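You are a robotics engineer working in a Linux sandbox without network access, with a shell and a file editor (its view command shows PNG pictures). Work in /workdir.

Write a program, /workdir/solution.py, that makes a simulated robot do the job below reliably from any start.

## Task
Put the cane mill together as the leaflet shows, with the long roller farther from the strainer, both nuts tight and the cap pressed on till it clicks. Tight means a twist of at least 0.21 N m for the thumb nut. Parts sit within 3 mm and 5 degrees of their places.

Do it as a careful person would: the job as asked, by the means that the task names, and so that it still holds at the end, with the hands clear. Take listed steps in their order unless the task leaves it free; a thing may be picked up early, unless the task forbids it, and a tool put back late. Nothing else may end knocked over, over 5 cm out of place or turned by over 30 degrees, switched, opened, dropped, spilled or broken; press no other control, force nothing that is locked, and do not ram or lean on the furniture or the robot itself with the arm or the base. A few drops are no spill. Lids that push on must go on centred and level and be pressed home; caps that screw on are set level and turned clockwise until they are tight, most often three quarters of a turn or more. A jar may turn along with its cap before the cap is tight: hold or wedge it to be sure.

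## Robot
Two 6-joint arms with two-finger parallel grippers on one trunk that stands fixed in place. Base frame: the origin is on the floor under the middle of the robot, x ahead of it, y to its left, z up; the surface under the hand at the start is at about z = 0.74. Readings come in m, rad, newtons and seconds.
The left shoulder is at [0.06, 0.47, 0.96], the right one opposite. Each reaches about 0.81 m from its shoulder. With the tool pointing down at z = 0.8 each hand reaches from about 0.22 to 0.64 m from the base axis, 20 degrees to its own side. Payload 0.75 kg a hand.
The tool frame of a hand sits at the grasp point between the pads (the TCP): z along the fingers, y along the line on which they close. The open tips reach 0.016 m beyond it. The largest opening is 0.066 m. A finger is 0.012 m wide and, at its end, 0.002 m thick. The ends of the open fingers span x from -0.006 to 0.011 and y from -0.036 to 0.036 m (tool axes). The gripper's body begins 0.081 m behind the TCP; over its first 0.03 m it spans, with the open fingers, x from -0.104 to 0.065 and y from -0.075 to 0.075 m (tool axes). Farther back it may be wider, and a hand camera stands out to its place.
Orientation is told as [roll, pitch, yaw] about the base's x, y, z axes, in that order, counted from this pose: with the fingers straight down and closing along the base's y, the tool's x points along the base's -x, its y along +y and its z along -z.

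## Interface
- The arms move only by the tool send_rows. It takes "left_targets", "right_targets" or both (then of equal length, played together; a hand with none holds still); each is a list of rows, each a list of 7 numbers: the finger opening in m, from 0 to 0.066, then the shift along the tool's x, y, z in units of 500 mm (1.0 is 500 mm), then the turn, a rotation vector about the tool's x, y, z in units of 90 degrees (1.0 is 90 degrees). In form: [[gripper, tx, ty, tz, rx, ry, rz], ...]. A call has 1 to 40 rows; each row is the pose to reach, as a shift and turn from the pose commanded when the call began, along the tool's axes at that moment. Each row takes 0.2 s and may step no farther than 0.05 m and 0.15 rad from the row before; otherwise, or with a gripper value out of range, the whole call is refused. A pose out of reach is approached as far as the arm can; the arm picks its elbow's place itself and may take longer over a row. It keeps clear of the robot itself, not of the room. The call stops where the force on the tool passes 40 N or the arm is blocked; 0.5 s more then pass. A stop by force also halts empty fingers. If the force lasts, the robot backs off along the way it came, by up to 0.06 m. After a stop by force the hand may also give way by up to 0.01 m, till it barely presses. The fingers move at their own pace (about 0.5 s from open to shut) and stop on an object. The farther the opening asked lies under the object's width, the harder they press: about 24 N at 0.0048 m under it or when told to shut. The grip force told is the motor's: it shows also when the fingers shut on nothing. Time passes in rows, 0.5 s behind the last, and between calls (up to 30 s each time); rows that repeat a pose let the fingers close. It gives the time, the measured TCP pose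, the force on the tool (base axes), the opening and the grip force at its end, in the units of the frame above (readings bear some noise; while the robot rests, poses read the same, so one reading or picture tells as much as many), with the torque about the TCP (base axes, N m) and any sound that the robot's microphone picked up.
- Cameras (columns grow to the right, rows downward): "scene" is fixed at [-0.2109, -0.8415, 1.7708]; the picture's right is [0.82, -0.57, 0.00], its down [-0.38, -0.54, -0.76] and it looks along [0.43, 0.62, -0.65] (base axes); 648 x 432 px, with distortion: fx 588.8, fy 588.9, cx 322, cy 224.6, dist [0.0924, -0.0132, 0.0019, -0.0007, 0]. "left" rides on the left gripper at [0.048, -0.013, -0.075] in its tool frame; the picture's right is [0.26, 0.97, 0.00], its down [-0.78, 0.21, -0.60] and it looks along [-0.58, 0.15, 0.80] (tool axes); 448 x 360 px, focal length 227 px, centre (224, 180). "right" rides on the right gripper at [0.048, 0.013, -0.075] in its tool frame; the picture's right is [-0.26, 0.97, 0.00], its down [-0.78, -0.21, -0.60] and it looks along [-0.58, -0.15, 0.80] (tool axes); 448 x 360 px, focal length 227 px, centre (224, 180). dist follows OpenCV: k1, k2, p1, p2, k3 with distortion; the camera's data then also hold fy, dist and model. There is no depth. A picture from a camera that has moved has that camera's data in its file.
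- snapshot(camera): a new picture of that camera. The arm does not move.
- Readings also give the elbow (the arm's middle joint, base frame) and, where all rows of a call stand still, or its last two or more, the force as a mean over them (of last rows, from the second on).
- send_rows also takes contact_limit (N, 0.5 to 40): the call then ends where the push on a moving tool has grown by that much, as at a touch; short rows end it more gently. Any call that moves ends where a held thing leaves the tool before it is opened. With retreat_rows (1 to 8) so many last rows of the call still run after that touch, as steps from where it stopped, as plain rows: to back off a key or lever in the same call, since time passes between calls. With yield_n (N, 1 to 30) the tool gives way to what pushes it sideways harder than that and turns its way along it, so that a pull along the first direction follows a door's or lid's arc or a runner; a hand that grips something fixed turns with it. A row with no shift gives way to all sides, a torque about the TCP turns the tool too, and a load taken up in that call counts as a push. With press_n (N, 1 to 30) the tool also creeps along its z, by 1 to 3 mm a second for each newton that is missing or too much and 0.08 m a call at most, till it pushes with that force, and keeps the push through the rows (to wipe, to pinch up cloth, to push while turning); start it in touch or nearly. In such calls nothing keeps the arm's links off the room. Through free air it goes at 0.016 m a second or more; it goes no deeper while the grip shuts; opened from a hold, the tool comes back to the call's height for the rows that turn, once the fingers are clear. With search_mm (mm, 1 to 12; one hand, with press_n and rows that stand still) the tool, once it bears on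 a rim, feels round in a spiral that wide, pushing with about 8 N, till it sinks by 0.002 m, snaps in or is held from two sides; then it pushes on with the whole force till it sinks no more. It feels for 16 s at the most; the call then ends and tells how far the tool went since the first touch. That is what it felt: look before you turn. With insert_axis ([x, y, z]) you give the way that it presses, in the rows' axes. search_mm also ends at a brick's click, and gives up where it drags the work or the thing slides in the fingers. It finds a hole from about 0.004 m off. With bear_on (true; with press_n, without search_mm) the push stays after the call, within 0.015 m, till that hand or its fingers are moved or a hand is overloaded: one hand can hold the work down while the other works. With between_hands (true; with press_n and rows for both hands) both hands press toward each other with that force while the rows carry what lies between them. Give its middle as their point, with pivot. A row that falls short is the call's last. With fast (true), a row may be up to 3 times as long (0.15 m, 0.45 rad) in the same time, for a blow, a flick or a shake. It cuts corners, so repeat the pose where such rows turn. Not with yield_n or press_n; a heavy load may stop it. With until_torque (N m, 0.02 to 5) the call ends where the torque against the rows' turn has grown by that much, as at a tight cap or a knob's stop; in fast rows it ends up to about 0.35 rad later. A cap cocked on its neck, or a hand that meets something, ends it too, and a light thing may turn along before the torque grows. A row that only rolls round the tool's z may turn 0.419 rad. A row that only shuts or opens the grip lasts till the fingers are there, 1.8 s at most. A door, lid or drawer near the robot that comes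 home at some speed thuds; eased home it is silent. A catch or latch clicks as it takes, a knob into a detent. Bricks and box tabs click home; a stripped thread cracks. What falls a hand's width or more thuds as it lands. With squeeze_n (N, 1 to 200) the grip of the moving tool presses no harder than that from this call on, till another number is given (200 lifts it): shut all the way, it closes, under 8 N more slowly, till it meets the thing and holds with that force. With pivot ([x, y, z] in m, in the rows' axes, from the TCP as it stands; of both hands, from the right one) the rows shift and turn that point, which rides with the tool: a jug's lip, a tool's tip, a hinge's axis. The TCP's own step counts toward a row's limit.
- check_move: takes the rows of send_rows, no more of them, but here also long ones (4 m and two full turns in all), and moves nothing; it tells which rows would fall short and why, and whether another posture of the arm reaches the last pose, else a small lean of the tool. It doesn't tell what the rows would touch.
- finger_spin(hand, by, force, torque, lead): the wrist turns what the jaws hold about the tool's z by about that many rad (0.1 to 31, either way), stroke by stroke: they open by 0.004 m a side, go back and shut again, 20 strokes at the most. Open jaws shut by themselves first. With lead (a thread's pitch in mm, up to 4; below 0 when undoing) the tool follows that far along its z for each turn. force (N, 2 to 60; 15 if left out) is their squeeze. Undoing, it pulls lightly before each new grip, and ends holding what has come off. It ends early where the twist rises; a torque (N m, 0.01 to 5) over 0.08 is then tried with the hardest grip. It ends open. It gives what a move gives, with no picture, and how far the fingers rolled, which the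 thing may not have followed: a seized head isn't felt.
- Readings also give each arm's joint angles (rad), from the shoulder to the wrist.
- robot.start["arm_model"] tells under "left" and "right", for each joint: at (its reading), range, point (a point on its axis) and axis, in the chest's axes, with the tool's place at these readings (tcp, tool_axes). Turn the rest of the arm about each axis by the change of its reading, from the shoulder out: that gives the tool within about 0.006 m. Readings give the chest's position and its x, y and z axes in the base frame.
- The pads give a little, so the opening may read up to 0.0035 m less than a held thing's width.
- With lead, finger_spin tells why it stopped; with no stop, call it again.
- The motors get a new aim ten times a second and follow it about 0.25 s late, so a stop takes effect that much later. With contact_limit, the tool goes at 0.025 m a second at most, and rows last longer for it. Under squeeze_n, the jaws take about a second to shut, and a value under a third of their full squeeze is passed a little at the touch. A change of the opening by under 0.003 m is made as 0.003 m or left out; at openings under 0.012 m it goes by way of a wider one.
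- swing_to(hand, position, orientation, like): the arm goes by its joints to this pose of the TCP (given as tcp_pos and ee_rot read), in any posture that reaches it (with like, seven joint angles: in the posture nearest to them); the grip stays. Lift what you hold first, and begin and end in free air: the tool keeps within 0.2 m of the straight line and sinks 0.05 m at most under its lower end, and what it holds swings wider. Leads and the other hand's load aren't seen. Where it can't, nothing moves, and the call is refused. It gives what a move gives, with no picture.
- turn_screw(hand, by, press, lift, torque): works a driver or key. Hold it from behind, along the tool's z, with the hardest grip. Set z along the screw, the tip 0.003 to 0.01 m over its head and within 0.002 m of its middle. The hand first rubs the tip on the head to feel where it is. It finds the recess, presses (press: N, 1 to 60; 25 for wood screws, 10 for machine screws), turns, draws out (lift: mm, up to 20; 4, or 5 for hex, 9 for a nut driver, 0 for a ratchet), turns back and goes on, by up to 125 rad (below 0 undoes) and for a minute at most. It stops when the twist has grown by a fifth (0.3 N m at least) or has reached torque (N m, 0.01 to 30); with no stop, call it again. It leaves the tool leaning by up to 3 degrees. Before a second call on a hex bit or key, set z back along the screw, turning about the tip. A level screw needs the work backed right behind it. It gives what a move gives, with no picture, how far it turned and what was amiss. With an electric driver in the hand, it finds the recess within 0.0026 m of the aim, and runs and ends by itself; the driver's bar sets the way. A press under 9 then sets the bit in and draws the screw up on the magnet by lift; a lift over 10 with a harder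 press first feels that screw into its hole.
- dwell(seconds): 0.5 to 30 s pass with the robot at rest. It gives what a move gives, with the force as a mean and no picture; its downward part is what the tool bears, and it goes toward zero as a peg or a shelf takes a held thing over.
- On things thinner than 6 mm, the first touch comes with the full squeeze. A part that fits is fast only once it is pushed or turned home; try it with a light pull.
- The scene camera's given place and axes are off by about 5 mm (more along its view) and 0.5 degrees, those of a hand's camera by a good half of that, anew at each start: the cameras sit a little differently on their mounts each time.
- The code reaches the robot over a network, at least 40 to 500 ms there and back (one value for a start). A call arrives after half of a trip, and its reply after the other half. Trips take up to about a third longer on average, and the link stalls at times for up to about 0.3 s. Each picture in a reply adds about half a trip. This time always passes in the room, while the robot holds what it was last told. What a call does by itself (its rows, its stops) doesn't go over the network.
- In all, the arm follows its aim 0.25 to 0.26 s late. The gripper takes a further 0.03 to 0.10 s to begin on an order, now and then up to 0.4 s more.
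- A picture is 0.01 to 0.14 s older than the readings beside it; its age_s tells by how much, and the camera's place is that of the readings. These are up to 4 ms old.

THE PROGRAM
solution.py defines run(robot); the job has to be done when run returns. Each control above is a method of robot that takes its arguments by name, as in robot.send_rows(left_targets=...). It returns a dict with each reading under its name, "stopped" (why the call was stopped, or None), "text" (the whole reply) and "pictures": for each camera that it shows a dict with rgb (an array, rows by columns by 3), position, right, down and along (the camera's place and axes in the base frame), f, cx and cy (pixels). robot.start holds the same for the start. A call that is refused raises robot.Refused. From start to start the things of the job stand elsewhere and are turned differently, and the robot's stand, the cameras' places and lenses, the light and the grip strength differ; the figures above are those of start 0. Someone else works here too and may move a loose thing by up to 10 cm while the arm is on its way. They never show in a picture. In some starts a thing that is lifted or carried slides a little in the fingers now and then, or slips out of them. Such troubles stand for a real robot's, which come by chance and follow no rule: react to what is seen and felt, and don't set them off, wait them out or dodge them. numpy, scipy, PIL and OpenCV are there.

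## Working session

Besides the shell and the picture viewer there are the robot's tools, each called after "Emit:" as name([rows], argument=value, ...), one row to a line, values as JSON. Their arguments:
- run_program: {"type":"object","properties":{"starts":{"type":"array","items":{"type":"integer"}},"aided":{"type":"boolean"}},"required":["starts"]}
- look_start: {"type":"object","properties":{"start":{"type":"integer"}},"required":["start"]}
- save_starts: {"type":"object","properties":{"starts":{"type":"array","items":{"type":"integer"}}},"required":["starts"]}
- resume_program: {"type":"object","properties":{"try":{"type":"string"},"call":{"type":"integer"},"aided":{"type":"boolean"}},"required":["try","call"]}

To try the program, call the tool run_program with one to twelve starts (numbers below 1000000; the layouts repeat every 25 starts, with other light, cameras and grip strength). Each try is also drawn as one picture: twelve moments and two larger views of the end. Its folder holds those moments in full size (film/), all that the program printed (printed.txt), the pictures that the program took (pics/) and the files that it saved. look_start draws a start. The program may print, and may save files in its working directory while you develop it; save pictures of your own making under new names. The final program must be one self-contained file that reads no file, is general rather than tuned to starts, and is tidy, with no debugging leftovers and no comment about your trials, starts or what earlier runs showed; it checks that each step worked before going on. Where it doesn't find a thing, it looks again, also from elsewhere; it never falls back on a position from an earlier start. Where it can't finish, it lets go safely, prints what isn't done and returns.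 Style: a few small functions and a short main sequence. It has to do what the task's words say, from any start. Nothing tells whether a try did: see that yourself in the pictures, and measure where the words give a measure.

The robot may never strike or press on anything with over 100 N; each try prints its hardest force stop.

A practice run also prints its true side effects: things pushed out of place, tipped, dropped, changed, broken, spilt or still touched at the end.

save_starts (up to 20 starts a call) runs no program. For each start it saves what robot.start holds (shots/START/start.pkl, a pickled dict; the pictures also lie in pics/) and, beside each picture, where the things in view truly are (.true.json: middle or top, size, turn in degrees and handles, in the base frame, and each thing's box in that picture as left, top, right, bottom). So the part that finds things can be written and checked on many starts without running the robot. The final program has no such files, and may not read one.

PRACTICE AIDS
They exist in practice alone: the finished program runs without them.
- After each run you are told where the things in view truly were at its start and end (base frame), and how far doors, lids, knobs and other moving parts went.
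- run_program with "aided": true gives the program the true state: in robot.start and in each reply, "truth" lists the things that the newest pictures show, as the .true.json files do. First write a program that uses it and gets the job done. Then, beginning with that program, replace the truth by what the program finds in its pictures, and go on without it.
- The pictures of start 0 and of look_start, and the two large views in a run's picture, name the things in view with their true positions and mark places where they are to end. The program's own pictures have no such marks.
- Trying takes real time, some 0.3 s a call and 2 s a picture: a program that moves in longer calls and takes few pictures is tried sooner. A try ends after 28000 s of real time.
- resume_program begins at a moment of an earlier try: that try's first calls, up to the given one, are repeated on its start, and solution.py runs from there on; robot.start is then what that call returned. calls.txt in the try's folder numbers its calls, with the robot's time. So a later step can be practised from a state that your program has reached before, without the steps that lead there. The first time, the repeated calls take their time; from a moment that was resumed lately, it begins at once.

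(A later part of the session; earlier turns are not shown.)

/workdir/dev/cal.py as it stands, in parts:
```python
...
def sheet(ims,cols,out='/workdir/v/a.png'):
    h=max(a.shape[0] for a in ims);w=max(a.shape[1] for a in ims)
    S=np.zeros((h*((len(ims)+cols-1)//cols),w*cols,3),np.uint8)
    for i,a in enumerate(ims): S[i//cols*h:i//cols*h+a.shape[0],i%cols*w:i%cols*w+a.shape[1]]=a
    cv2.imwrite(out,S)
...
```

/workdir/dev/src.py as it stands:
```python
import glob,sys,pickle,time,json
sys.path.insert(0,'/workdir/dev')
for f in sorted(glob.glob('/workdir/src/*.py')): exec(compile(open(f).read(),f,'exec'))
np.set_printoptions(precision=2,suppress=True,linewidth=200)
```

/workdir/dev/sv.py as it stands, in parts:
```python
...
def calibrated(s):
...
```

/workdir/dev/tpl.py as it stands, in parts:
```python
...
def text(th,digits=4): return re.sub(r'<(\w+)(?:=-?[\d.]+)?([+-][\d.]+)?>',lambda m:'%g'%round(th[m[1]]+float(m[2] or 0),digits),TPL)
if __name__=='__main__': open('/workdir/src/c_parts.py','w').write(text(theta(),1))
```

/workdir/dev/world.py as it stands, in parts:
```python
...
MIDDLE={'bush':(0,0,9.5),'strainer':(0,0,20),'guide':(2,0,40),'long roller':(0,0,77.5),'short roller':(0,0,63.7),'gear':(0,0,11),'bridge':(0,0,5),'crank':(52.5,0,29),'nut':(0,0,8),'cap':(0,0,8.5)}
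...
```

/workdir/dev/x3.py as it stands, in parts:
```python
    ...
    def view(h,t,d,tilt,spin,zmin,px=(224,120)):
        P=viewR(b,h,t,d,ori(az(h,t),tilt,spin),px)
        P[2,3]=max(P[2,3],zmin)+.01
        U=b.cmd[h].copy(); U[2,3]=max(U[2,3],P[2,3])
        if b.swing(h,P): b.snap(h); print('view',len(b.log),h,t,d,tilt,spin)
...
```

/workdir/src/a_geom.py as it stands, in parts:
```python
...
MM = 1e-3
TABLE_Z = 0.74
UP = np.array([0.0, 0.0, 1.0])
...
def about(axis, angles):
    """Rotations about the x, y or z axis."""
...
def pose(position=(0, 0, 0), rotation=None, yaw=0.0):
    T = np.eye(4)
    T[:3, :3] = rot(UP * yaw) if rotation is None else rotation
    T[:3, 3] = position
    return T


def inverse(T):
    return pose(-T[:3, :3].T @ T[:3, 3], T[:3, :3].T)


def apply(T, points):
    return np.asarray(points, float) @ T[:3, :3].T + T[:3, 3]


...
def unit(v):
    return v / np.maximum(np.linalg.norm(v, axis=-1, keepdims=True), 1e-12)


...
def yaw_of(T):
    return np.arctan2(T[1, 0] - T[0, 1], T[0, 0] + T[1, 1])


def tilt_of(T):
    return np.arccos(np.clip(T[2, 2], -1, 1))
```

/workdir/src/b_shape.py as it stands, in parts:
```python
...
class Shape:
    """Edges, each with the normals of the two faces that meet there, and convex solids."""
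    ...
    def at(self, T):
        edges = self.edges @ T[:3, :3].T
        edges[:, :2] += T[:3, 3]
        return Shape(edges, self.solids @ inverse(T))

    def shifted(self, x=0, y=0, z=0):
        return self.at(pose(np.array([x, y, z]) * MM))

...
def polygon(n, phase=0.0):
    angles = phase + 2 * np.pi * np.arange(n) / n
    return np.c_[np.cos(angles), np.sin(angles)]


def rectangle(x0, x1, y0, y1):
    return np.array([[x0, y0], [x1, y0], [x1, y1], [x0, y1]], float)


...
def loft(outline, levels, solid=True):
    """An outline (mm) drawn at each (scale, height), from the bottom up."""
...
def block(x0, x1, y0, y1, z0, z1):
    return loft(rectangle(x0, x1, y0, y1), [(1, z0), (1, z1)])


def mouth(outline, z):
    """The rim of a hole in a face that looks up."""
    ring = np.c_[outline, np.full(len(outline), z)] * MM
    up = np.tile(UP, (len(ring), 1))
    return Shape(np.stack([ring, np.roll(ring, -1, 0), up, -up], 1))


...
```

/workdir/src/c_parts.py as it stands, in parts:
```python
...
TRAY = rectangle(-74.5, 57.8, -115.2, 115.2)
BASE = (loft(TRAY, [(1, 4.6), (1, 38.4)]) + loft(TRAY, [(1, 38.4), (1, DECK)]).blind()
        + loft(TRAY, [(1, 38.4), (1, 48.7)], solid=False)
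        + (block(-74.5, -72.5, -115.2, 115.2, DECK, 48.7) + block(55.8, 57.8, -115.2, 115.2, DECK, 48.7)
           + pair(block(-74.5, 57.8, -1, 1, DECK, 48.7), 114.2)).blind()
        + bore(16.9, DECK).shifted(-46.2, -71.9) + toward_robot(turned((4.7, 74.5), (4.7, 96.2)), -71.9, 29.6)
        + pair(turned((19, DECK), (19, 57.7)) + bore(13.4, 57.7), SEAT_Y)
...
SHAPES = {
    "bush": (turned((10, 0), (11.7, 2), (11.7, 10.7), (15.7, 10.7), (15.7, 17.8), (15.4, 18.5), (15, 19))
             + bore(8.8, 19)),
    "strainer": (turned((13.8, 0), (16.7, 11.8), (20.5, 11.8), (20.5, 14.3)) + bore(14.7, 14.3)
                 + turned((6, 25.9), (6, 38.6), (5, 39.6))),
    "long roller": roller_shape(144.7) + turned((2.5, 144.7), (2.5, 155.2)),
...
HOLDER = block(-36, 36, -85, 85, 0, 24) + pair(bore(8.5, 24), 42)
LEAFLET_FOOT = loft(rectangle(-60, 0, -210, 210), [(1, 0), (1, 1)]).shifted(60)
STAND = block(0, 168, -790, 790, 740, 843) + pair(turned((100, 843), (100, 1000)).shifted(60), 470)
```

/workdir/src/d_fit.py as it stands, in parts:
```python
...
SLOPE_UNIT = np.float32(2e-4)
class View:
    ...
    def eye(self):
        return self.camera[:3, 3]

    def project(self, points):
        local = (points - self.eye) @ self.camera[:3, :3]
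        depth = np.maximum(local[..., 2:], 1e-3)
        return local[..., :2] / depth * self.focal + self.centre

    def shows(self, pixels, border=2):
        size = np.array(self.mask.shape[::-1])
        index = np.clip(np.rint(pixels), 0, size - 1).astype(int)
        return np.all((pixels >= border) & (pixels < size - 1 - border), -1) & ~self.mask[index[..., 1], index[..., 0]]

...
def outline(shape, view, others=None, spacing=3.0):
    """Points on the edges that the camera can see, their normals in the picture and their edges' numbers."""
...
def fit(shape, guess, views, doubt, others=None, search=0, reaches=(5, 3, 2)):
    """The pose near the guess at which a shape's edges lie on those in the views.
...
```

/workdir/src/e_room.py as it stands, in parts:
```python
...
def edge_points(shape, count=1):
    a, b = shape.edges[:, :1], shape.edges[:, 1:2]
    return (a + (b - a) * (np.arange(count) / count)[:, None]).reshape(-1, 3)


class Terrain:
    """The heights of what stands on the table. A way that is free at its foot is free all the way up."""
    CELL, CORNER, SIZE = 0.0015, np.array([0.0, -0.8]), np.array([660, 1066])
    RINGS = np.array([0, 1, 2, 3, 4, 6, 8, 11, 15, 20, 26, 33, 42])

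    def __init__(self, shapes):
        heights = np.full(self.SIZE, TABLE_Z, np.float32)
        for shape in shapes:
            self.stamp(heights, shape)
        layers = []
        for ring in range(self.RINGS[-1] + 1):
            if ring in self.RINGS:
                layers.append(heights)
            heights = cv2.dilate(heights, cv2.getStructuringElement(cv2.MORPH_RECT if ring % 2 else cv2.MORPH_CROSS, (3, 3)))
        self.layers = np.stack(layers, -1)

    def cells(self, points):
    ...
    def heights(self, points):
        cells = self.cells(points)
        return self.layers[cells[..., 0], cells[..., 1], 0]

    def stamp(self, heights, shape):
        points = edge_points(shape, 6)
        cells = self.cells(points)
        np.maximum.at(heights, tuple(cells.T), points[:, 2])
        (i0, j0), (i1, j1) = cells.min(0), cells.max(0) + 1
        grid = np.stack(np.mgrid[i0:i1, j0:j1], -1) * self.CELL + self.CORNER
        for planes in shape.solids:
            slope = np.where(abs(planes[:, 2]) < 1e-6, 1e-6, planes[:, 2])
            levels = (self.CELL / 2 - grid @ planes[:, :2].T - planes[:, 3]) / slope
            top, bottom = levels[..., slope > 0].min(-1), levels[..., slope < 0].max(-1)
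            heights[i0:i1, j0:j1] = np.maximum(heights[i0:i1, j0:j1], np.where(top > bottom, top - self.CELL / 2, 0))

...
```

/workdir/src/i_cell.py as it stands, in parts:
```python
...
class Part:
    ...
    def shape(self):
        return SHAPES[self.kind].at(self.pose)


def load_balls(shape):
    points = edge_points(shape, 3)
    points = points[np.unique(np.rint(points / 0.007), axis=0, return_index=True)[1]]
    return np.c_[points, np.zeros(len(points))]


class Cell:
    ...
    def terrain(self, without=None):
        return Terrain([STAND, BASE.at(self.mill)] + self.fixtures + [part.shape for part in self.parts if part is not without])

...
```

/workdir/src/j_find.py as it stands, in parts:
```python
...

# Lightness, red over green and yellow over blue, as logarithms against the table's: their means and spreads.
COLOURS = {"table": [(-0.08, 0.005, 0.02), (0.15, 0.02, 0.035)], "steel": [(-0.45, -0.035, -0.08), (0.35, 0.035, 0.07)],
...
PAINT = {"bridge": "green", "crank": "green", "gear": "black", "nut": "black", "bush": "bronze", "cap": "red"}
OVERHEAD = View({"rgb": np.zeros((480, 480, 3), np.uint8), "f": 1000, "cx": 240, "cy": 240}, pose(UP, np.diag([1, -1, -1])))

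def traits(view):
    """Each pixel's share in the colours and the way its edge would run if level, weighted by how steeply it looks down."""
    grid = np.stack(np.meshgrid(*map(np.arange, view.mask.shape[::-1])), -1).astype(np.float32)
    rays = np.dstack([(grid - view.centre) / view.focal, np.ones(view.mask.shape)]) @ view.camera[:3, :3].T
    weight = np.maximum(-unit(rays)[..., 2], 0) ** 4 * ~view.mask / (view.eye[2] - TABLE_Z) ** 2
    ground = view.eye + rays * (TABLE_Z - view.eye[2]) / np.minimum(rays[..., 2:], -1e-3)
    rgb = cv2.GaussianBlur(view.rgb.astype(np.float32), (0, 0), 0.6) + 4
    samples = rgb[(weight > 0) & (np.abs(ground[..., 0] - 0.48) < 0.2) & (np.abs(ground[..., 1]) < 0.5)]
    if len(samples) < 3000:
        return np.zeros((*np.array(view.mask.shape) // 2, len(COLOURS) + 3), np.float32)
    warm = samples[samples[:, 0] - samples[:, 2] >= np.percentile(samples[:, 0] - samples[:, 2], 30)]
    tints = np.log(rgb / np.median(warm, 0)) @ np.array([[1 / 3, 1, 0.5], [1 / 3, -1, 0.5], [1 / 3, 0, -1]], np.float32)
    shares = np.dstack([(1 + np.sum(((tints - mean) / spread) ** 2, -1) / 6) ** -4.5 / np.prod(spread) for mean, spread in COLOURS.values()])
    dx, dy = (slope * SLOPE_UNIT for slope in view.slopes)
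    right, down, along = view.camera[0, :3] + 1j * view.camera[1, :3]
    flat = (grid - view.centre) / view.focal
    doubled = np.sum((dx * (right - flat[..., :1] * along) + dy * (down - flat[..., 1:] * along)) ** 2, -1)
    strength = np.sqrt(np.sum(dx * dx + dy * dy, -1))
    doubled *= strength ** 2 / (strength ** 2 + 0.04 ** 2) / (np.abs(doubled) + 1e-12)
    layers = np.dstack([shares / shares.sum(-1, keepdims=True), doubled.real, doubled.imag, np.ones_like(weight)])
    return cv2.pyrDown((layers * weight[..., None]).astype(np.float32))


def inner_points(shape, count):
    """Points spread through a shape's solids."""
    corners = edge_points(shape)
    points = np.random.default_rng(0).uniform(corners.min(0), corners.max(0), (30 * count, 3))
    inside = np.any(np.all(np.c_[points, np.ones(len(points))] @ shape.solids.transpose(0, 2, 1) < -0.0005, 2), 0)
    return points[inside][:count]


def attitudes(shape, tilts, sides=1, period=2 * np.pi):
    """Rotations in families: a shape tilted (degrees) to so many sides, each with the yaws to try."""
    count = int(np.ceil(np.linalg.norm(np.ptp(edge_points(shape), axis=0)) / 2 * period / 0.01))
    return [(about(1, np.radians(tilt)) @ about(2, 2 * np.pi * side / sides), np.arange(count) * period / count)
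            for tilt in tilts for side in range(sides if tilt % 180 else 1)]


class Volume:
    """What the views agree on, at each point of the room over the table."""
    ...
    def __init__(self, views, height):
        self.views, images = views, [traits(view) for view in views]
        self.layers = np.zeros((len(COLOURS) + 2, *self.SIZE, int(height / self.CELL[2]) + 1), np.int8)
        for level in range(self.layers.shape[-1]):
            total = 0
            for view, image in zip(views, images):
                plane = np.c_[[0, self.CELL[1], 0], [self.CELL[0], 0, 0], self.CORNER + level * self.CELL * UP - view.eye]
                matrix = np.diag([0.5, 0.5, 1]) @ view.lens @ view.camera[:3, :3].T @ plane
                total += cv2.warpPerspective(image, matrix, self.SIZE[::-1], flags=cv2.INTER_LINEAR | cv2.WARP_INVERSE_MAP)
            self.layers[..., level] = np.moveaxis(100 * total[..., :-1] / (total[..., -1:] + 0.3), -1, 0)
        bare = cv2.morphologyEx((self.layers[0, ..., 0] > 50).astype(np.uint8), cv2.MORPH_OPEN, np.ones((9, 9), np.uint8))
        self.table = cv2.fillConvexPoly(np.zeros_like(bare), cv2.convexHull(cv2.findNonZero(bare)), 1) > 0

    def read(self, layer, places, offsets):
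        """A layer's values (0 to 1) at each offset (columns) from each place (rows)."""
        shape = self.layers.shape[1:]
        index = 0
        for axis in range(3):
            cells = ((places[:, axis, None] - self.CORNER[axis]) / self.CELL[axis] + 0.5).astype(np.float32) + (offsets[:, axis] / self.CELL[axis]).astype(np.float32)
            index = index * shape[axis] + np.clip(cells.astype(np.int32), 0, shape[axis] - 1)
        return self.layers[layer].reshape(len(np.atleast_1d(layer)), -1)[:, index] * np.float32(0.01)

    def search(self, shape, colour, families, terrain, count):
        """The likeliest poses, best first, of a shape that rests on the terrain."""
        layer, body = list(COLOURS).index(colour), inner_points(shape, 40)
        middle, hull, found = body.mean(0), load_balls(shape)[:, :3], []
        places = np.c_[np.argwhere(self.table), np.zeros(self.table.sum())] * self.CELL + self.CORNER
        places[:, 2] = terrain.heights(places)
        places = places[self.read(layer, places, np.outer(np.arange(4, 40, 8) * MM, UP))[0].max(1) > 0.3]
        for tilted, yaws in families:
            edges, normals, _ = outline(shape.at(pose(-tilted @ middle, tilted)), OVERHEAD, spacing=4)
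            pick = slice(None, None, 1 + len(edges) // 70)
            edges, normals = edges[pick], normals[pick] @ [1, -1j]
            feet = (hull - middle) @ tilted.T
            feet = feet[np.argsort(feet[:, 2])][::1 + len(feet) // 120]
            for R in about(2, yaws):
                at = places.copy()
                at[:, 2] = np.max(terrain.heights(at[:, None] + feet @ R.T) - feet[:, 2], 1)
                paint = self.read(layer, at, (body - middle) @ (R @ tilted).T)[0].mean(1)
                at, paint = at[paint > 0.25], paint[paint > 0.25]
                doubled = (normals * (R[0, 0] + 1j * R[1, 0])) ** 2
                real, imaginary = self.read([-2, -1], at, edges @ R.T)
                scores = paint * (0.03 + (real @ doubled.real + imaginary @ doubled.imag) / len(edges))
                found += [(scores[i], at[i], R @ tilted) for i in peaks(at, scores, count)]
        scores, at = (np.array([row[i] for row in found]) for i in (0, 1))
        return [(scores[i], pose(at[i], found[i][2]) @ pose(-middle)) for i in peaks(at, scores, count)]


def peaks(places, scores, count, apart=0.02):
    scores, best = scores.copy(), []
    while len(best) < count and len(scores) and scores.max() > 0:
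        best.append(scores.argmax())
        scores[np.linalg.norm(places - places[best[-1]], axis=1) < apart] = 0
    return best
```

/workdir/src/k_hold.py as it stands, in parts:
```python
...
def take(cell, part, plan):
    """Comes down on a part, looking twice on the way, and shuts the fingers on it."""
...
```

View /workdir/v/a.png

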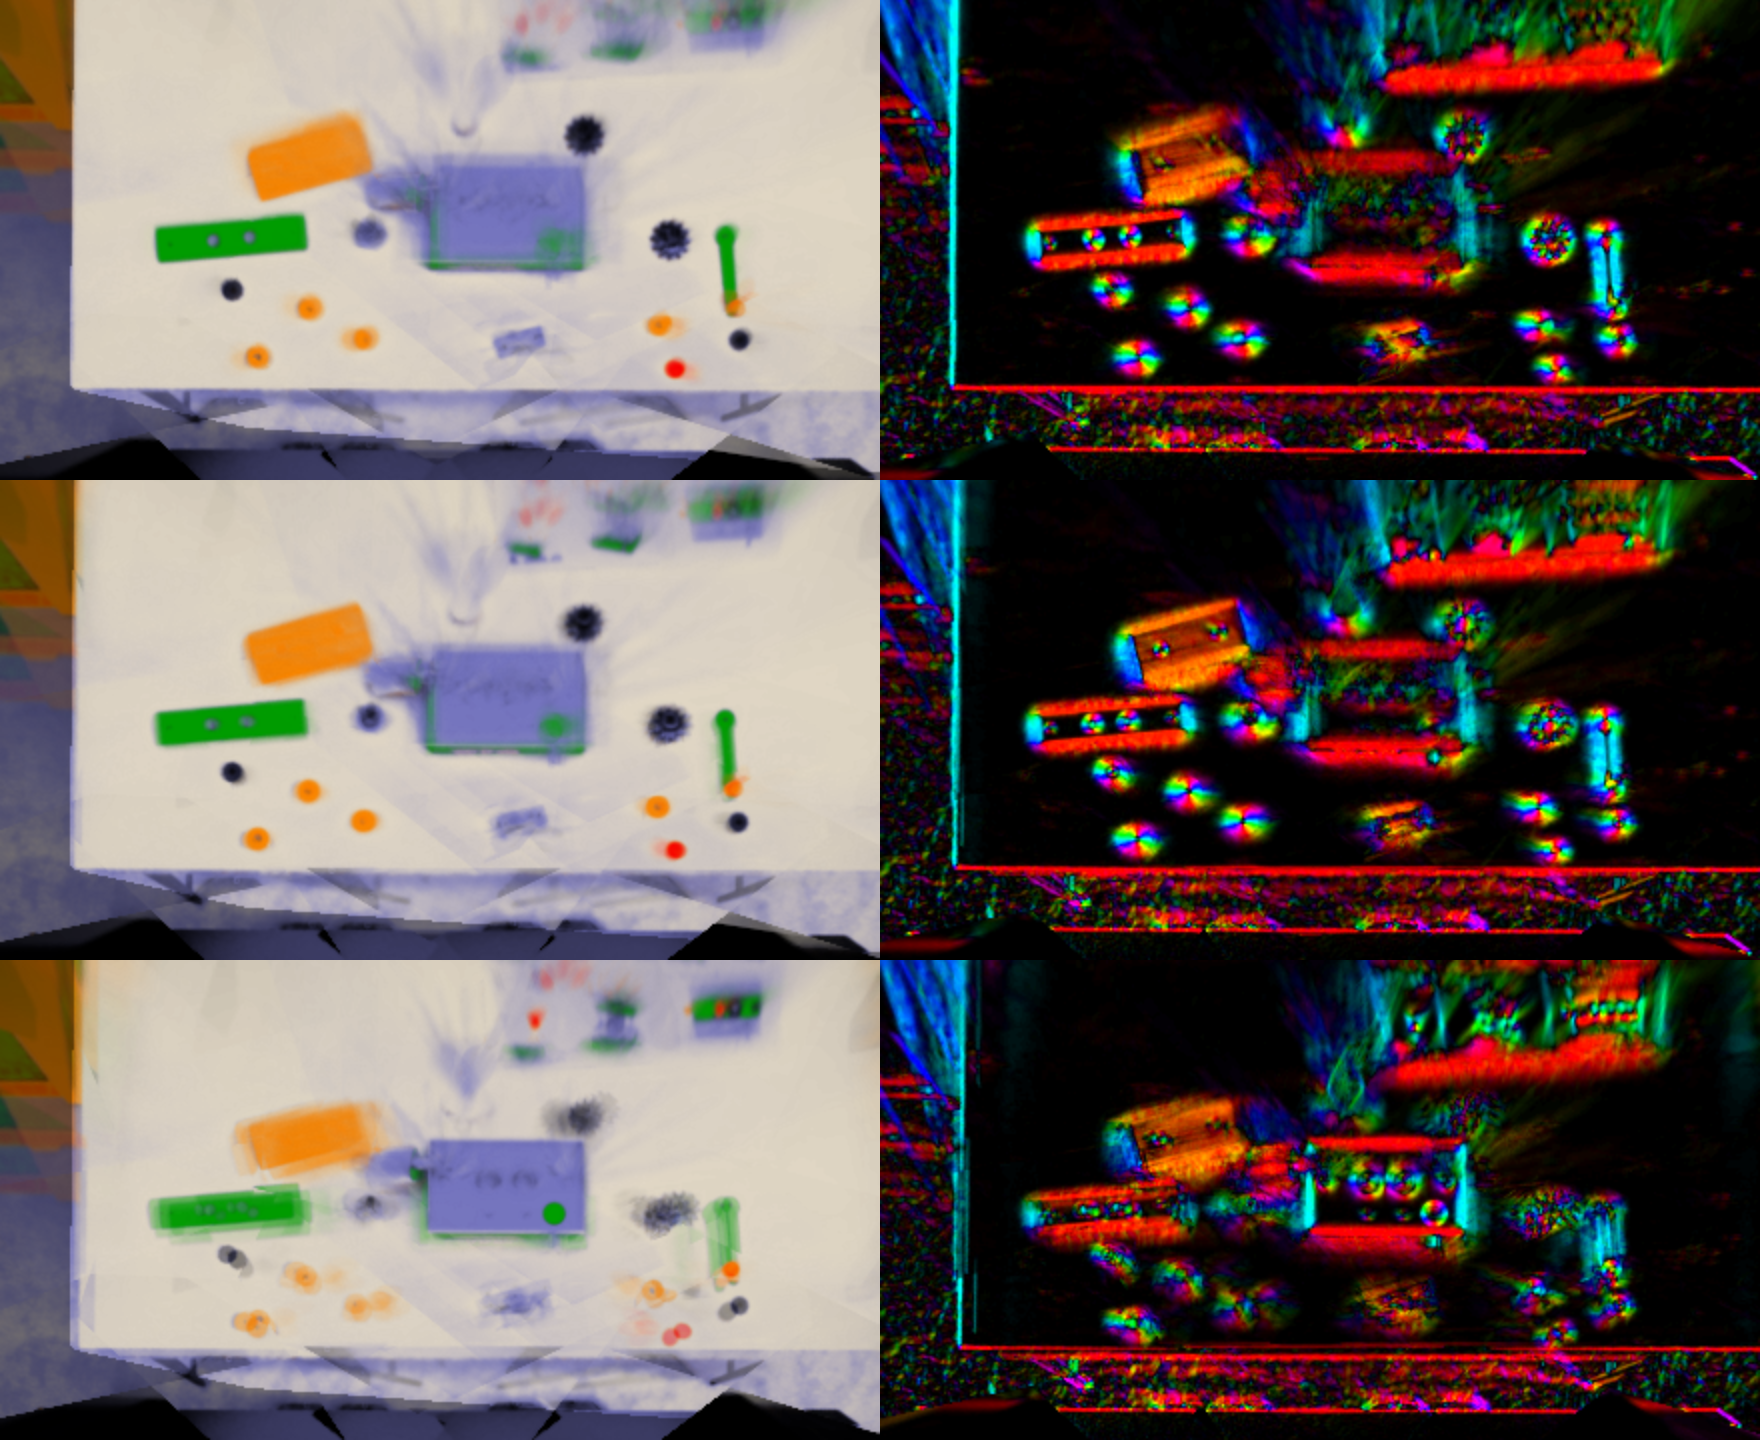

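```bash
cd /workdir && python - <<'E'
def sub(f,a,b):
    t=open(f).read(); assert a in t,(f,a); open(f,'w').write(t.replace(a,b))
f='src/j_find.py'
t=open(f).read(); i=t.index('# Lightness'); j=t.index('PAINT =')
t=t[:i]+'''# Means and spreads of lightness, red over green, yellow over blue (logarithms against the table's) and of roughness.
COLOURS = {"table": [(-0.05, 0.005, 0.015, 0.1), (0.1, 0.025, 0.04, 0.2)],
           "steel": [(-0.4, -0.025, -0.05, 0.5), (0.3, 0.035, 0.075, 0.35)],
           "black": [(-1.5, -0.05, -0.12, 0.6), (0.4, 0.04, 0.06, 0.4)],
           "green": [(-0.9, -0.65, -0.11, 0.5), (0.4, 0.2, 0.07, 0.5)],
           "red": [(-0.75, 1.0, 0.45, 0.5), (0.35, 0.3, 0.17, 0.5)],
           "bronze": [(-0.6, 0.22, 0.55, 0.5), (0.5, 0.12, 0.22, 0.5)]}
'''+t[j:]
i=t.index('def traits'); j=t.index('def inner_points')
t=t[:i]+'''def traits(view):
    """Each pixel's share in the colours and the way its edge would run if level, weighted by how steeply it looks down."""
    flat = (np.stack(np.meshgrid(*map(np.arange, view.mask.shape[::-1])), -1) - view.centre) / view.focal
    rays = np.dstack([flat, np.ones(view.mask.shape)]) @ view.camera[:3, :3].T
    weight = np.maximum(-unit(rays)[..., 2], 0) ** 4 * ~view.mask / (view.eye[2] - TABLE_Z) ** 2
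    ground = view.eye + rays * (TABLE_Z - view.eye[2]) / np.minimum(rays[..., 2:], -1e-3)
    rgb = cv2.GaussianBlur(view.rgb.astype(np.float32), (0, 0), 0.6) + 4
    dx, dy = (slope * SLOPE_UNIT for slope in view.slopes)
    energy = np.sum(dx * dx + dy * dy, -1)
    rough = cv2.GaussianBlur(energy / (energy + 0.04 ** 2), (0, 0), 1.5)
    samples = rgb[(weight > 0) & (rough < 0.3) & (np.abs(ground[..., 0] - 0.5) < 0.2) & (np.abs(ground[..., 1]) < 0.48)]
    if len(samples) < 3000:
        samples, weight = rgb.reshape(-1, 3), 0 * weight
    warmth = samples[:, 0] - samples[:, 2]
    tints = np.log(rgb / np.median(samples[warmth >= np.median(warmth)], 0)) @ [[1 / 3, 1, 0.5], [1 / 3, -1, 0.5], [1 / 3, 0, -1]]
    shares = np.dstack([(1 + np.sum(((np.dstack([tints, rough]) - mean) / spread) ** 2, -1) / 6) ** -5 / np.prod(spread)
                        for mean, spread in COLOURS.values()])
    right, down, along = view.camera[0, :3] + 1j * view.camera[1, :3]
    doubled = np.sum((dx * (right - flat[..., :1] * along) + dy * (down - flat[..., 1:] * along)) ** 2, -1)
    doubled *= energy / (energy + 0.07 ** 2) / (np.abs(doubled) + 1e-12)
    layers = np.dstack([shares / shares.sum(-1, keepdims=True), doubled.real, doubled.imag, np.ones_like(weight)])
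    return cv2.pyrDown((layers * weight[..., None]).astype(np.float32))


'''+t[j:]
open(f,'w').write(t)
E
cat > dev/t3.py <<'E'
exec(open('/workdir/dev/sv.py').read())
pal=np.array([(200,220,230),(200,60,60),(0,0,0),(0,160,0),(0,0,255),(0,140,255)]); ims=[]
for s in map(int,sys.argv[1:]):
  d,arms,views,mill,parts,others=calibrated(s)
  t=time.time(); V=Volume(views,.08); print(time.time()-t)
  for l in (0,12):
    ims.append((np.moveaxis(V.layers[:6,:,:,l],0,-1)/100.@pal*(.6+.4*V.table[...,None])).astype(np.uint8)[::-1,::-1])
  z=V.layers[6,:,:,3]+1j*V.layers[7,:,:,3]; ims.append(cv2.cvtColor(np.dstack([np.angle(z)%(2*np.pi)/np.pi*90,np.full(z.shape,255),np.clip(abs(z)*5,0,255)]).astype(np.uint8),cv2.COLOR_HSV2BGR)[::-1,::-1])
sheet([cv2.resize(i,None,fx=1.4,fy=1.4) for i in ims],3)
E
python dev/t3.py 11 3 12 18
```

```text
3.2181763648986816
2.7644147872924805
3.770043134689331
3.2444310188293457
```

View /workdir/v/a.png

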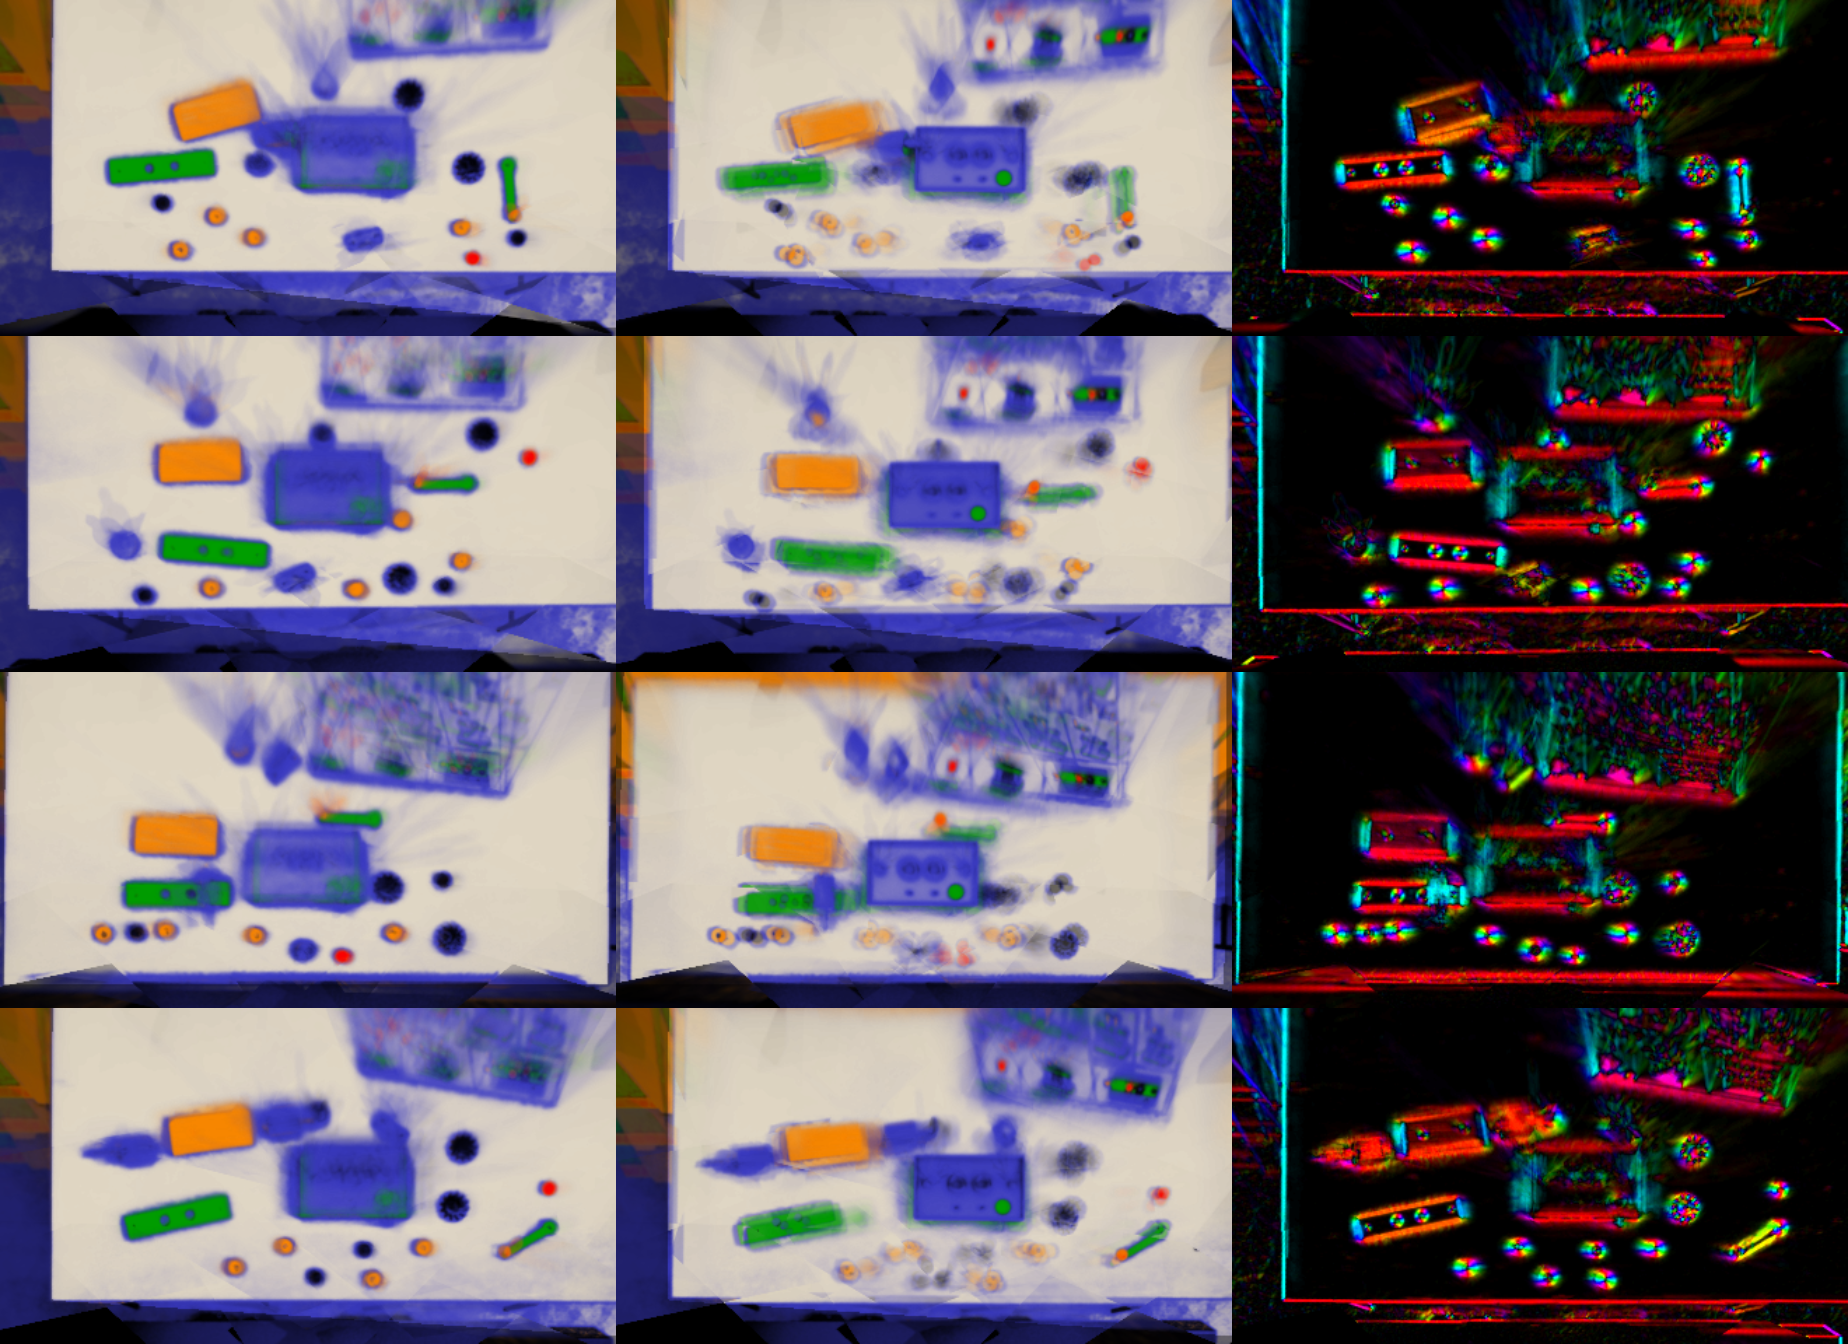

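```bash
cd /workdir && python - <<'E'
def sub(f,a,b):
    t=open(f).read(); assert a in t,(f,a); open(f,'w').write(t.replace(a,b))
f='src/j_find.py'
sub(f,'''        self.table = cv2.fillConvexPoly(np.zeros_like(bare), cv2.convexHull(cv2.findNonZero(bare)), 1) > 0
''','''        border = max(cv2.findContours(bare, cv2.RETR_EXTERNAL, cv2.CHAIN_APPROX_SIMPLE)[0], key=cv2.contourArea)
        self.table = np.argwhere(cv2.fillConvexPoly(np.zeros_like(bare), cv2.convexHull(border), 1)) * self.CELL[:2] + self.CORNER[:2]
''')
sub(f,'''        places = np.c_[np.argwhere(self.table), np.zeros(self.table.sum())] * self.CELL + self.CORNER
        places[:, 2] = terrain.heights(places)
''','''        places = np.c_[self.table, terrain.heights(self.table)]
''')
sub('src/c_parts.py','''LEAFLET_FOOT = loft(rectangle(-60, 0, -210, 210), [(1, 0), (1, 1)]).shifted(60)
''','''LEAFLET_FOOT, LEAFLET = (block(-3, 0, -210, 210, 0, length).at(pose(rotation=about(1, 0.63))) for length in (40, 330))
''')
E
cat >> src/j_find.py <<'E'


def best_views(views, T, count):
    """The views that show a place from nearest and steepest."""
    def worth(view):
        sight = view.eye - T[:3, 3]
        shown = view.shows(view.project(T[:3, 3] + np.c_[0.02 * polygon(6), np.full(6, 0.02)])).mean()
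        return shown * (sight @ view.camera[:3, 2] < 0) * sight[2] / (sight @ sight)
    return sorted(views, key=worth)[-count:]


def find_mill(views):
    """Where one arm's views show the mill, and how well it fits there."""
    flip = pose([2 * TRAY[:, 0].mean() * MM, 0, 0], yaw=np.pi)
    guesses = Volume(views, 0.06).search(BASE, "steel", attitudes(BASE, [0], period=np.pi), Terrain([]), 3)
    fits = [fit(BASE, T @ turn, [view], [0.01] * 3 + [0.05] * 3, search=15, reaches=(8, 6, 4, 2))
            for _, T in guesses for turn in (np.eye(4), flip) for view in best_views(views, T, 2)]
    T, found, _ = max(fits, key=lambda result: result[1] * min(result[2], 150))
    return pose([*T[:2, 3], TABLE_Z], yaw=yaw_of(T)), found


def find_part(volume, kind, terrain, others, fallen):
    """The best match of a kind of part, upright or else fallen: its pose and how well it fits."""
    shape, round_part = SHAPES[kind], kind not in ("guide", "bridge", "crank")
    families = attitudes(shape, range(15, 181, 15), 1 if round_part else 4) if fallen else attitudes(shape, [0])
    if round_part:
        families = [(tilted, yaws[:1] if abs(tilted[2, 2]) > 0.99 and kind != "gear" else yaws) for tilted, yaws in families]
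    doubt, matches = [0.005, 0.005, 0.003] + [0.15 if fallen else 0.01] * 2 + [0.15], []
    for score, T in volume.search(shape, PAINT.get(kind, "steel"), families, terrain, 3):
        middle = T @ pose(edge_points(shape).mean(0))
        centred = shape.at(inverse(middle) @ T)
        found_at, found, _ = fit(centred, middle, best_views(volume.views, middle, 5), doubt, others, reaches=(4, 3, 2))
        matches.append((found_at @ inverse(middle) @ T, found, score))
    return matches
E
cat > dev/t4.py <<'E'
exec(open('/workdir/dev/sv.py').read())
for s in map(int,sys.argv[1:]):
    d,arms,views,mill,parts,others=calibrated(s); t0=time.time()
    V=Volume(views,.16); known=[BASE.at(mill)]
    fam=[(np.eye(3),np.radians(np.arange(-30,31,2)))]
    sc,T=V.search(LEAFLET_FOOT,'steel',fam,Terrain(known),1)[0]; L=[t for t in d['truth'] if t['name']=='leaflet']
    print('##',s,'leaflet',round(sc,2),apply(T,[.096,0,0])[:2],np.degrees(yaw_of(T)).round(),L and (L[0]['centre'],L[0]['yaw']+90),'%.1f'%(time.time()-t0))
    V.table=V.table[Terrain([LEAFLET.at(T)]).heights(V.table)<TABLE_Z+.001]
    sc,T=V.search(HOLDER,'bronze',attitudes(HOLDER,[0],period=np.pi),Terrain(known),1)[0]; L=[t for t in d['truth'] if t['name']=='roller holder']
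    print('holder',round(sc,2),(T[:2,3]-L[0]['centre'][:2])*1e3,(np.degrees(yaw_of(T))-L[0]['yaw']).round(),'%.1f'%(time.time()-t0)); known.append(HOLDER.at(T))
    for k in ['bridge','crank','gear','gear','bush','bush','bush','bush','nut','nut','cap','strainer','guide','short roller','short roller']:
        t0=time.time(); ter=Terrain(known); oth=sum(known[1:],known[0]); m=find_part(V,k,ter,oth,False)
        if 'roller' in k: m+=find_part(V,k,ter,oth,True)
        def err(T):
            c=apply(T,np.array(MIDDLE[k])*MM); return min(np.linalg.norm((c-t['centre'])[:2 if 'roller' in k else 3]) for kk,_,t in parts if kk[-5:]==k[-5:])*1e3
        print(k[:6],' | '.join('f%.2f s%.2f e%.0f t%.0f'%(f,sc,err(T),np.degrees(tilt_of(T))) for T,f,sc in m),'%.1fs'%(time.time()-t0))
        known.append(SHAPES[k].at(max(m,key=lambda r:r[1]*r[2]**.5)[0]))
E
python dev/t4.py 11 18
```

```text
## 11 leaflet 0.13 [0.64 0.1 ] 8.0 ([0.838, -0.299, 0.873], 3.0) 5.1
holder 0.05 [ 76.37 357.31] 200.0 5.3
bridge f0.74 s0.61 e6 t1 | f0.74 s0.51 e6 t1 | f0.52 s0.31 e25 t1 1.0s
crank f0.36 s0.20 e743 t0 | f0.38 s0.20 e788 t0 | f0.36 s0.18 e766 t0 0.6s
gear f0.65 s0.17 e5 t0 | f0.66 s0.17 e5 t0 | f0.19 s0.07 e187 t0 0.3s
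gear f0.65 s0.17 e5 t0 | f0.64 s0.09 e8 t0 | f0.19 s0.07 e187 t0 0.3s
bush f0.79 s0.62 e6 t0 | f0.67 s0.57 e5 t0 | f0.81 s0.57 e6 t0 0.1s
bush f0.67 s0.57 e5 t0 | f0.81 s0.57 e6 t0 | f0.70 s0.55 e5 t0 0.1s
bush f0.67 s0.57 e5 t0 | f0.70 s0.55 e5 t0 | f0.47 s0.22 e19 t0 0.1s
bush f0.67 s0.57 e5 t0 | f0.30 s0.25 e17 t0 | f0.47 s0.22 e19 t0 0.1s
nut f0.75 s0.41 e7 t0 | f0.76 s0.39 e4 t0 | f0.37 s0.13 e176 t0 0.1s
nut f0.76 s0.39 e4 t0 | f0.45 s0.26 e13 t0 | f0.37 s0.13 e176 t0 0.1s
cap f0.86 s0.58 e6 t0 0.1s
strain f0.70 s0.19 e5 t0 | f0.34 s0.16 e322 t0 | f0.35 s0.15 e241 t0 0.3s
guide f0.64 s0.25 e6 t1 | f0.29 s0.19 e271 t1 | f0.35 s0.17 e284 t1 3.3s
short  f0.25 s0.07 e379 t0 | f0.30 s0.07 e400 t0 | f0.13 s0.07 e147 t0 | f0.44 s0.13 e12 t63 | f0.21 s0.12 e123 t90 | f0.31 s0.12 e407 t89 44.9s
short  f0.25 s0.07 e379 t0 | f0.30 s0.07 e400 t0 | f0.13 s0.07 e147 t0 | f0.21 s0.12 e123 t90 | f0.31 s0.12 e407 t89 | f0.32 s0.11 e380 t108 42.1s
## 18 leaflet 0.15 [ 0.77 -0.34] -10.0 ([0.765, -0.339, 0.873], -10.0) 4.9
holder 0.51 [-1.59  1.09] 89.0 5.3
bridge f0.67 s0.56 e3 t0 | f0.67 s0.54 e4 t0 | f0.51 s0.31 e19 t0 0.7s
crank f0.32 s0.20 e755 t0 | f0.44 s0.20 e4 t0 | f0.36 s0.18 e752 t0 0.5s
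gear f0.63 s0.21 e2 t0 | f0.58 s0.16 e1 t0 | f0.16 s0.07 e211 t0 0.3s
gear f0.58 s0.16 e1 t0 | f0.63 s0.10 e2 t0 | f0.16 s0.07 e211 t0 0.3s
bush f0.75 s0.55 e3 t0 | f0.70 s0.54 e2 t0 | f0.63 s0.54 e2 t0 0.1s
bush f0.70 s0.54 e2 t0 | f0.63 s0.54 e2 t0 | f0.75 s0.50 e2 t0 0.1s
bush f0.70 s0.54 e2 t0 | f0.63 s0.54 e2 t0 | f0.28 s0.18 e179 t0 0.1s
bush f0.63 s0.54 e2 t0 | f0.28 s0.18 e179 t0 | f0.29 s0.17 e18 t0 0.1s
nut f0.65 s0.39 e2 t0 | f0.80 s0.34 e2 t0 | f0.40 s0.16 e208 t0 0.1s
nut f0.65 s0.39 e2 t0 | f0.40 s0.16 e208 t0 | f0.69 s0.15 e1 t0 0.1s
cap f0.85 s0.62 e2 t0 0.1s
strain f0.65 s0.16 e3 t0 | f0.29 s0.12 e139 t0 | f0.21 s0.11 e119 t0 0.3s
guide f0.37 s0.24 e544 t1 | f0.33 s0.21 e532 t0 | f0.36 s0.21 e562 t1 3.9s
short  f0.20 s0.08 e465 t0 | f0.23 s0.07 e338 t0 | f0.18 s0.07 e506 t0 | f0.49 s0.23 e1 t91 | f0.29 s0.16 e14 t90 | f0.36 s0.15 e16 t104 51.1s
short  f0.20 s0.08 e465 t0 | f0.23 s0.07 e338 t0 | f0.18 s0.07 e506 t0 | f0.29 s0.16 e14 t90 | f0.21 s0.13 e220 t92 | f0.25 s0.12 e494 t100 50.8s
```

```bash
cd /workdir && python - <<'E'
f='src/j_find.py'; t=open(f).read()
i=t.index('    def read('); j=t.index('def peaks(')
t=t[:i]+'''    def read(self, layer, places, offsets):
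        """A layer's values (0 to 1) at each offset (columns) from each place (rows)."""
        cells, steps = (np.rint(points / self.CELL).astype(np.int32) for points in (places - self.CORNER, offsets))
        _, _, width, height = self.layers.shape
        columns = ((cells[:, 0] * width + cells[:, 1]) * height)[:, None] + (steps[:, 0] * width + steps[:, 1]) * height
        return np.take(self.layers[layer], columns + np.clip(cells[:, 2:] + steps[:, 2], 0, height - 1), mode="clip") * np.float32(0.01)

    def explain(self, shape, colour):
        """Fades a colour around a thing that accounts for it."""
        corners = np.rint((edge_points(shape) - self.CORNER) / self.CELL).astype(np.int32)[:, 1::-1]
        area = cv2.fillConvexPoly(np.zeros(self.SIZE, np.uint8), cv2.convexHull(corners.copy()), 1)
        self.layers[list(COLOURS).index(colour), cv2.dilate(area, np.ones((7, 7), np.uint8)) > 0] //= 3

    def search(self, shape, colour, families, terrain, count):
        """The likeliest poses, best first, of a shape that rests on the terrain."""
        layer, body = list(COLOURS).index(colour), inner_points(shape, 40)
        middle, hull, found = body.mean(0), load_balls(shape)[:, :3], []
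        places = np.c_[self.table, terrain.heights(self.table)]
        paint = self.read(layer, places, np.outer(np.arange(4, 40, 8) * MM, UP)).max(1)
        coarse = np.all(np.rint((places - self.CORNER) / self.CELL)[:, :2] % 2 == 0, 1)
        places = places[(paint > 0.25) & (coarse | (len(families) == 1))]
        for tilted, yaws in families:
            feet = (hull - middle) @ tilted.T
            feet = feet[np.argsort(feet[:, 2])][::1 + len(feet) // 80]
            T = pose(-tilted @ middle - feet[0] * UP, tilted)
            edges, normals, _ = outline(shape.at(T), OVERHEAD, spacing=4)
            edges, normals = edges[::1 + len(edges) // 70], normals[::1 + len(edges) // 70] @ [1, -1j]
            for R in about(2, yaws):
                at = np.c_[places[:, :2], terrain.rest(places, (feet - feet[0] * UP) @ R.T)]
                paint = self.read(layer, at, apply(T, body) @ R.T).mean(1)
                at, paint = at[paint > 0.2], paint[paint > 0.2]
                doubled = (normals * (R[0, 0] + 1j * R[1, 0])) ** 2 / len(edges)
                scores = paint * (0.15 * paint + self.read(-2, at, edges @ R.T) @ doubled.real + self.read(-1, at, edges @ R.T) @ doubled.imag)
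                found += [(scores[i], at[i], pose(at[i], R) @ T) for i in peaks(at, scores, count)]
        return [found[i][::2] for i in peaks(np.array([row[1] for row in found]), np.array([row[0] for row in found]), count)]


'''+t[j:]
t=t.replace("families, terrain, 3):\n        middle","families, terrain, 5):\n        middle")
t=t.replace("range(15, 181, 15), 1 if","range(60, 121, 10) if 'roller' in kind else range(15, 181, 15), 1 if")
open(f,'w').write(t)
f='src/e_room.py'; t=open(f).read()
t=t.replace('''    def stamp(''','''    def rest(self, places, points):
        """The height at which a thing made of these points comes to rest over each place."""
        stride = np.array([self.SIZE[1], 1])
        index = (self.cells(places) @ stride)[:, None] + np.rint(points[:, :2] / self.CELL).astype(int) @ stride
        return np.max(np.take(self.ground, index, mode="clip") - points[:, 2].astype(np.float32), 1)

    def stamp(''')
t=t.replace('''        cells = self.cells(points)
        return self.layers[cells[..., 0], cells[..., 1], 0]
''','''        return self.ground[tuple(self.cells(points).T)]
''')
t=t.replace('''        heights = np.full(self.SIZE, TABLE_Z, np.float32)
        for shape in shapes:
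            self.stamp(heights, shape)
        layers = []
        for ring in range(self.RINGS[-1] + 1):
            if ring in self.RINGS:
                layers.append(heights)
            heights = cv2.dilate(heights, cv2.getStructuringElement(cv2.MORPH_RECT if ring % 2 else cv2.MORPH_CROSS, (3, 3)))
        self.layers = np.stack(layers, -1)
''','''        self.ground = np.full(self.SIZE, TABLE_Z, np.float32)
        for shape in shapes:
            self.stamp(self.ground, shape)

    @functools.cached_property
    def layers(self):
        """The greatest height within each ring around each cell."""
        heights, layers = self.ground, np.zeros((*self.SIZE, len(self.RINGS)), np.float32)
        for ring in range(self.RINGS[-1] + 1):
            layers[..., self.RINGS == ring] = heights[..., None]
            heights = cv2.dilate(heights, cv2.getStructuringElement(cv2.MORPH_RECT if ring % 2 else cv2.MORPH_CROSS, (3, 3)))
        return layers
''')
t=t.replace("np.array([0.0, -0.8]), np.array([660, 1066])","np.array([0.05, -0.72]), np.array([570, 960])")
open(f,'w').write(t)
f='src/c_parts.py'; t=open(f).read()
i=t.index('LEAFLET_FOOT,'); j=t.index('STAND =')
t=t[:i]+'''LEAFLET = block(-12, 0, -220, 220, 0, 330).at(pose(rotation=about(1, 0.63)))
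LEAFLET_FOOT = Shape(mouth(rectangle(0, 40, -210, 210), 0).edges[3:], block(0, 20, -210, 210, 0, 4).solids)
'''+t[j:]
open(f,'w').write(t)
f='dev/t4.py'; t=open(f).read()
t=t.replace("known=[BASE.at(mill)]","known=[BASE.at(mill)]; V.explain(known[0],'steel')").replace("known.append(HOLDER.at(T))","known.append(HOLDER.at(T)); V.explain(known[-1],'bronze')")
t+="        V.explain(known[-1],PAINT.get(k,'steel'))\n"
t=t.replace("for T,f,sc in m)","for T,f,sc in sorted(m,key=lambda r:-r[1]*r[2]**.5)[:3])")
open(f,'w').write(t)
f='src/j_find.py'; t=open(f).read()
t=t.replace("load_balls(shape)[:, :3], []","np.r_[load_balls(shape)[:, :3], body], []")
open(f,'w').write(t)
E
python dev/t4.py 11 18
```

```text
/workdir/src/j_find.py:89: RuntimeWarning: Mean of empty slice.
  middle, hull, found = body.mean(0), np.r_[load_balls(shape)[:, :3], body], []
numpy/_core/_methods.py:136: RuntimeWarning: invalid value encountered in divide
  ret = um.true_divide(
/workdir/src/e_room.py:79: RuntimeWarning: invalid value encountered in cast
  index = (self.cells(places) @ stride)[:, None] + np.rint(points[:, :2] / self.CELL).astype(int) @ stride
/workdir/src/j_find.py:75: RuntimeWarning: invalid value encountered in cast
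  cells, steps = (np.rint(points / self.CELL).astype(np.int32) for points in (places - self.CORNER, offsets))
/workdir/src/j_find.py:102: RuntimeWarning: Mean of empty slice.
  paint = self.read(layer, at, apply(T, body) @ R.T).mean(1)
Traceback (most recent call last):
  File "/workdir/dev/t4.py", line 6, in <module>
    sc,T=V.search(LEAFLET_FOOT,'steel',fam,Terrain(known),1)[0]; L=[t for t in d['truth'] if t['name']=='leaflet']
         ~~~~~~~~~~~~~~~~~~~~~~~~~~~~~~~~~~~~~~~~~~~~~~~~~~~^^^
IndexError: list index out of range
```

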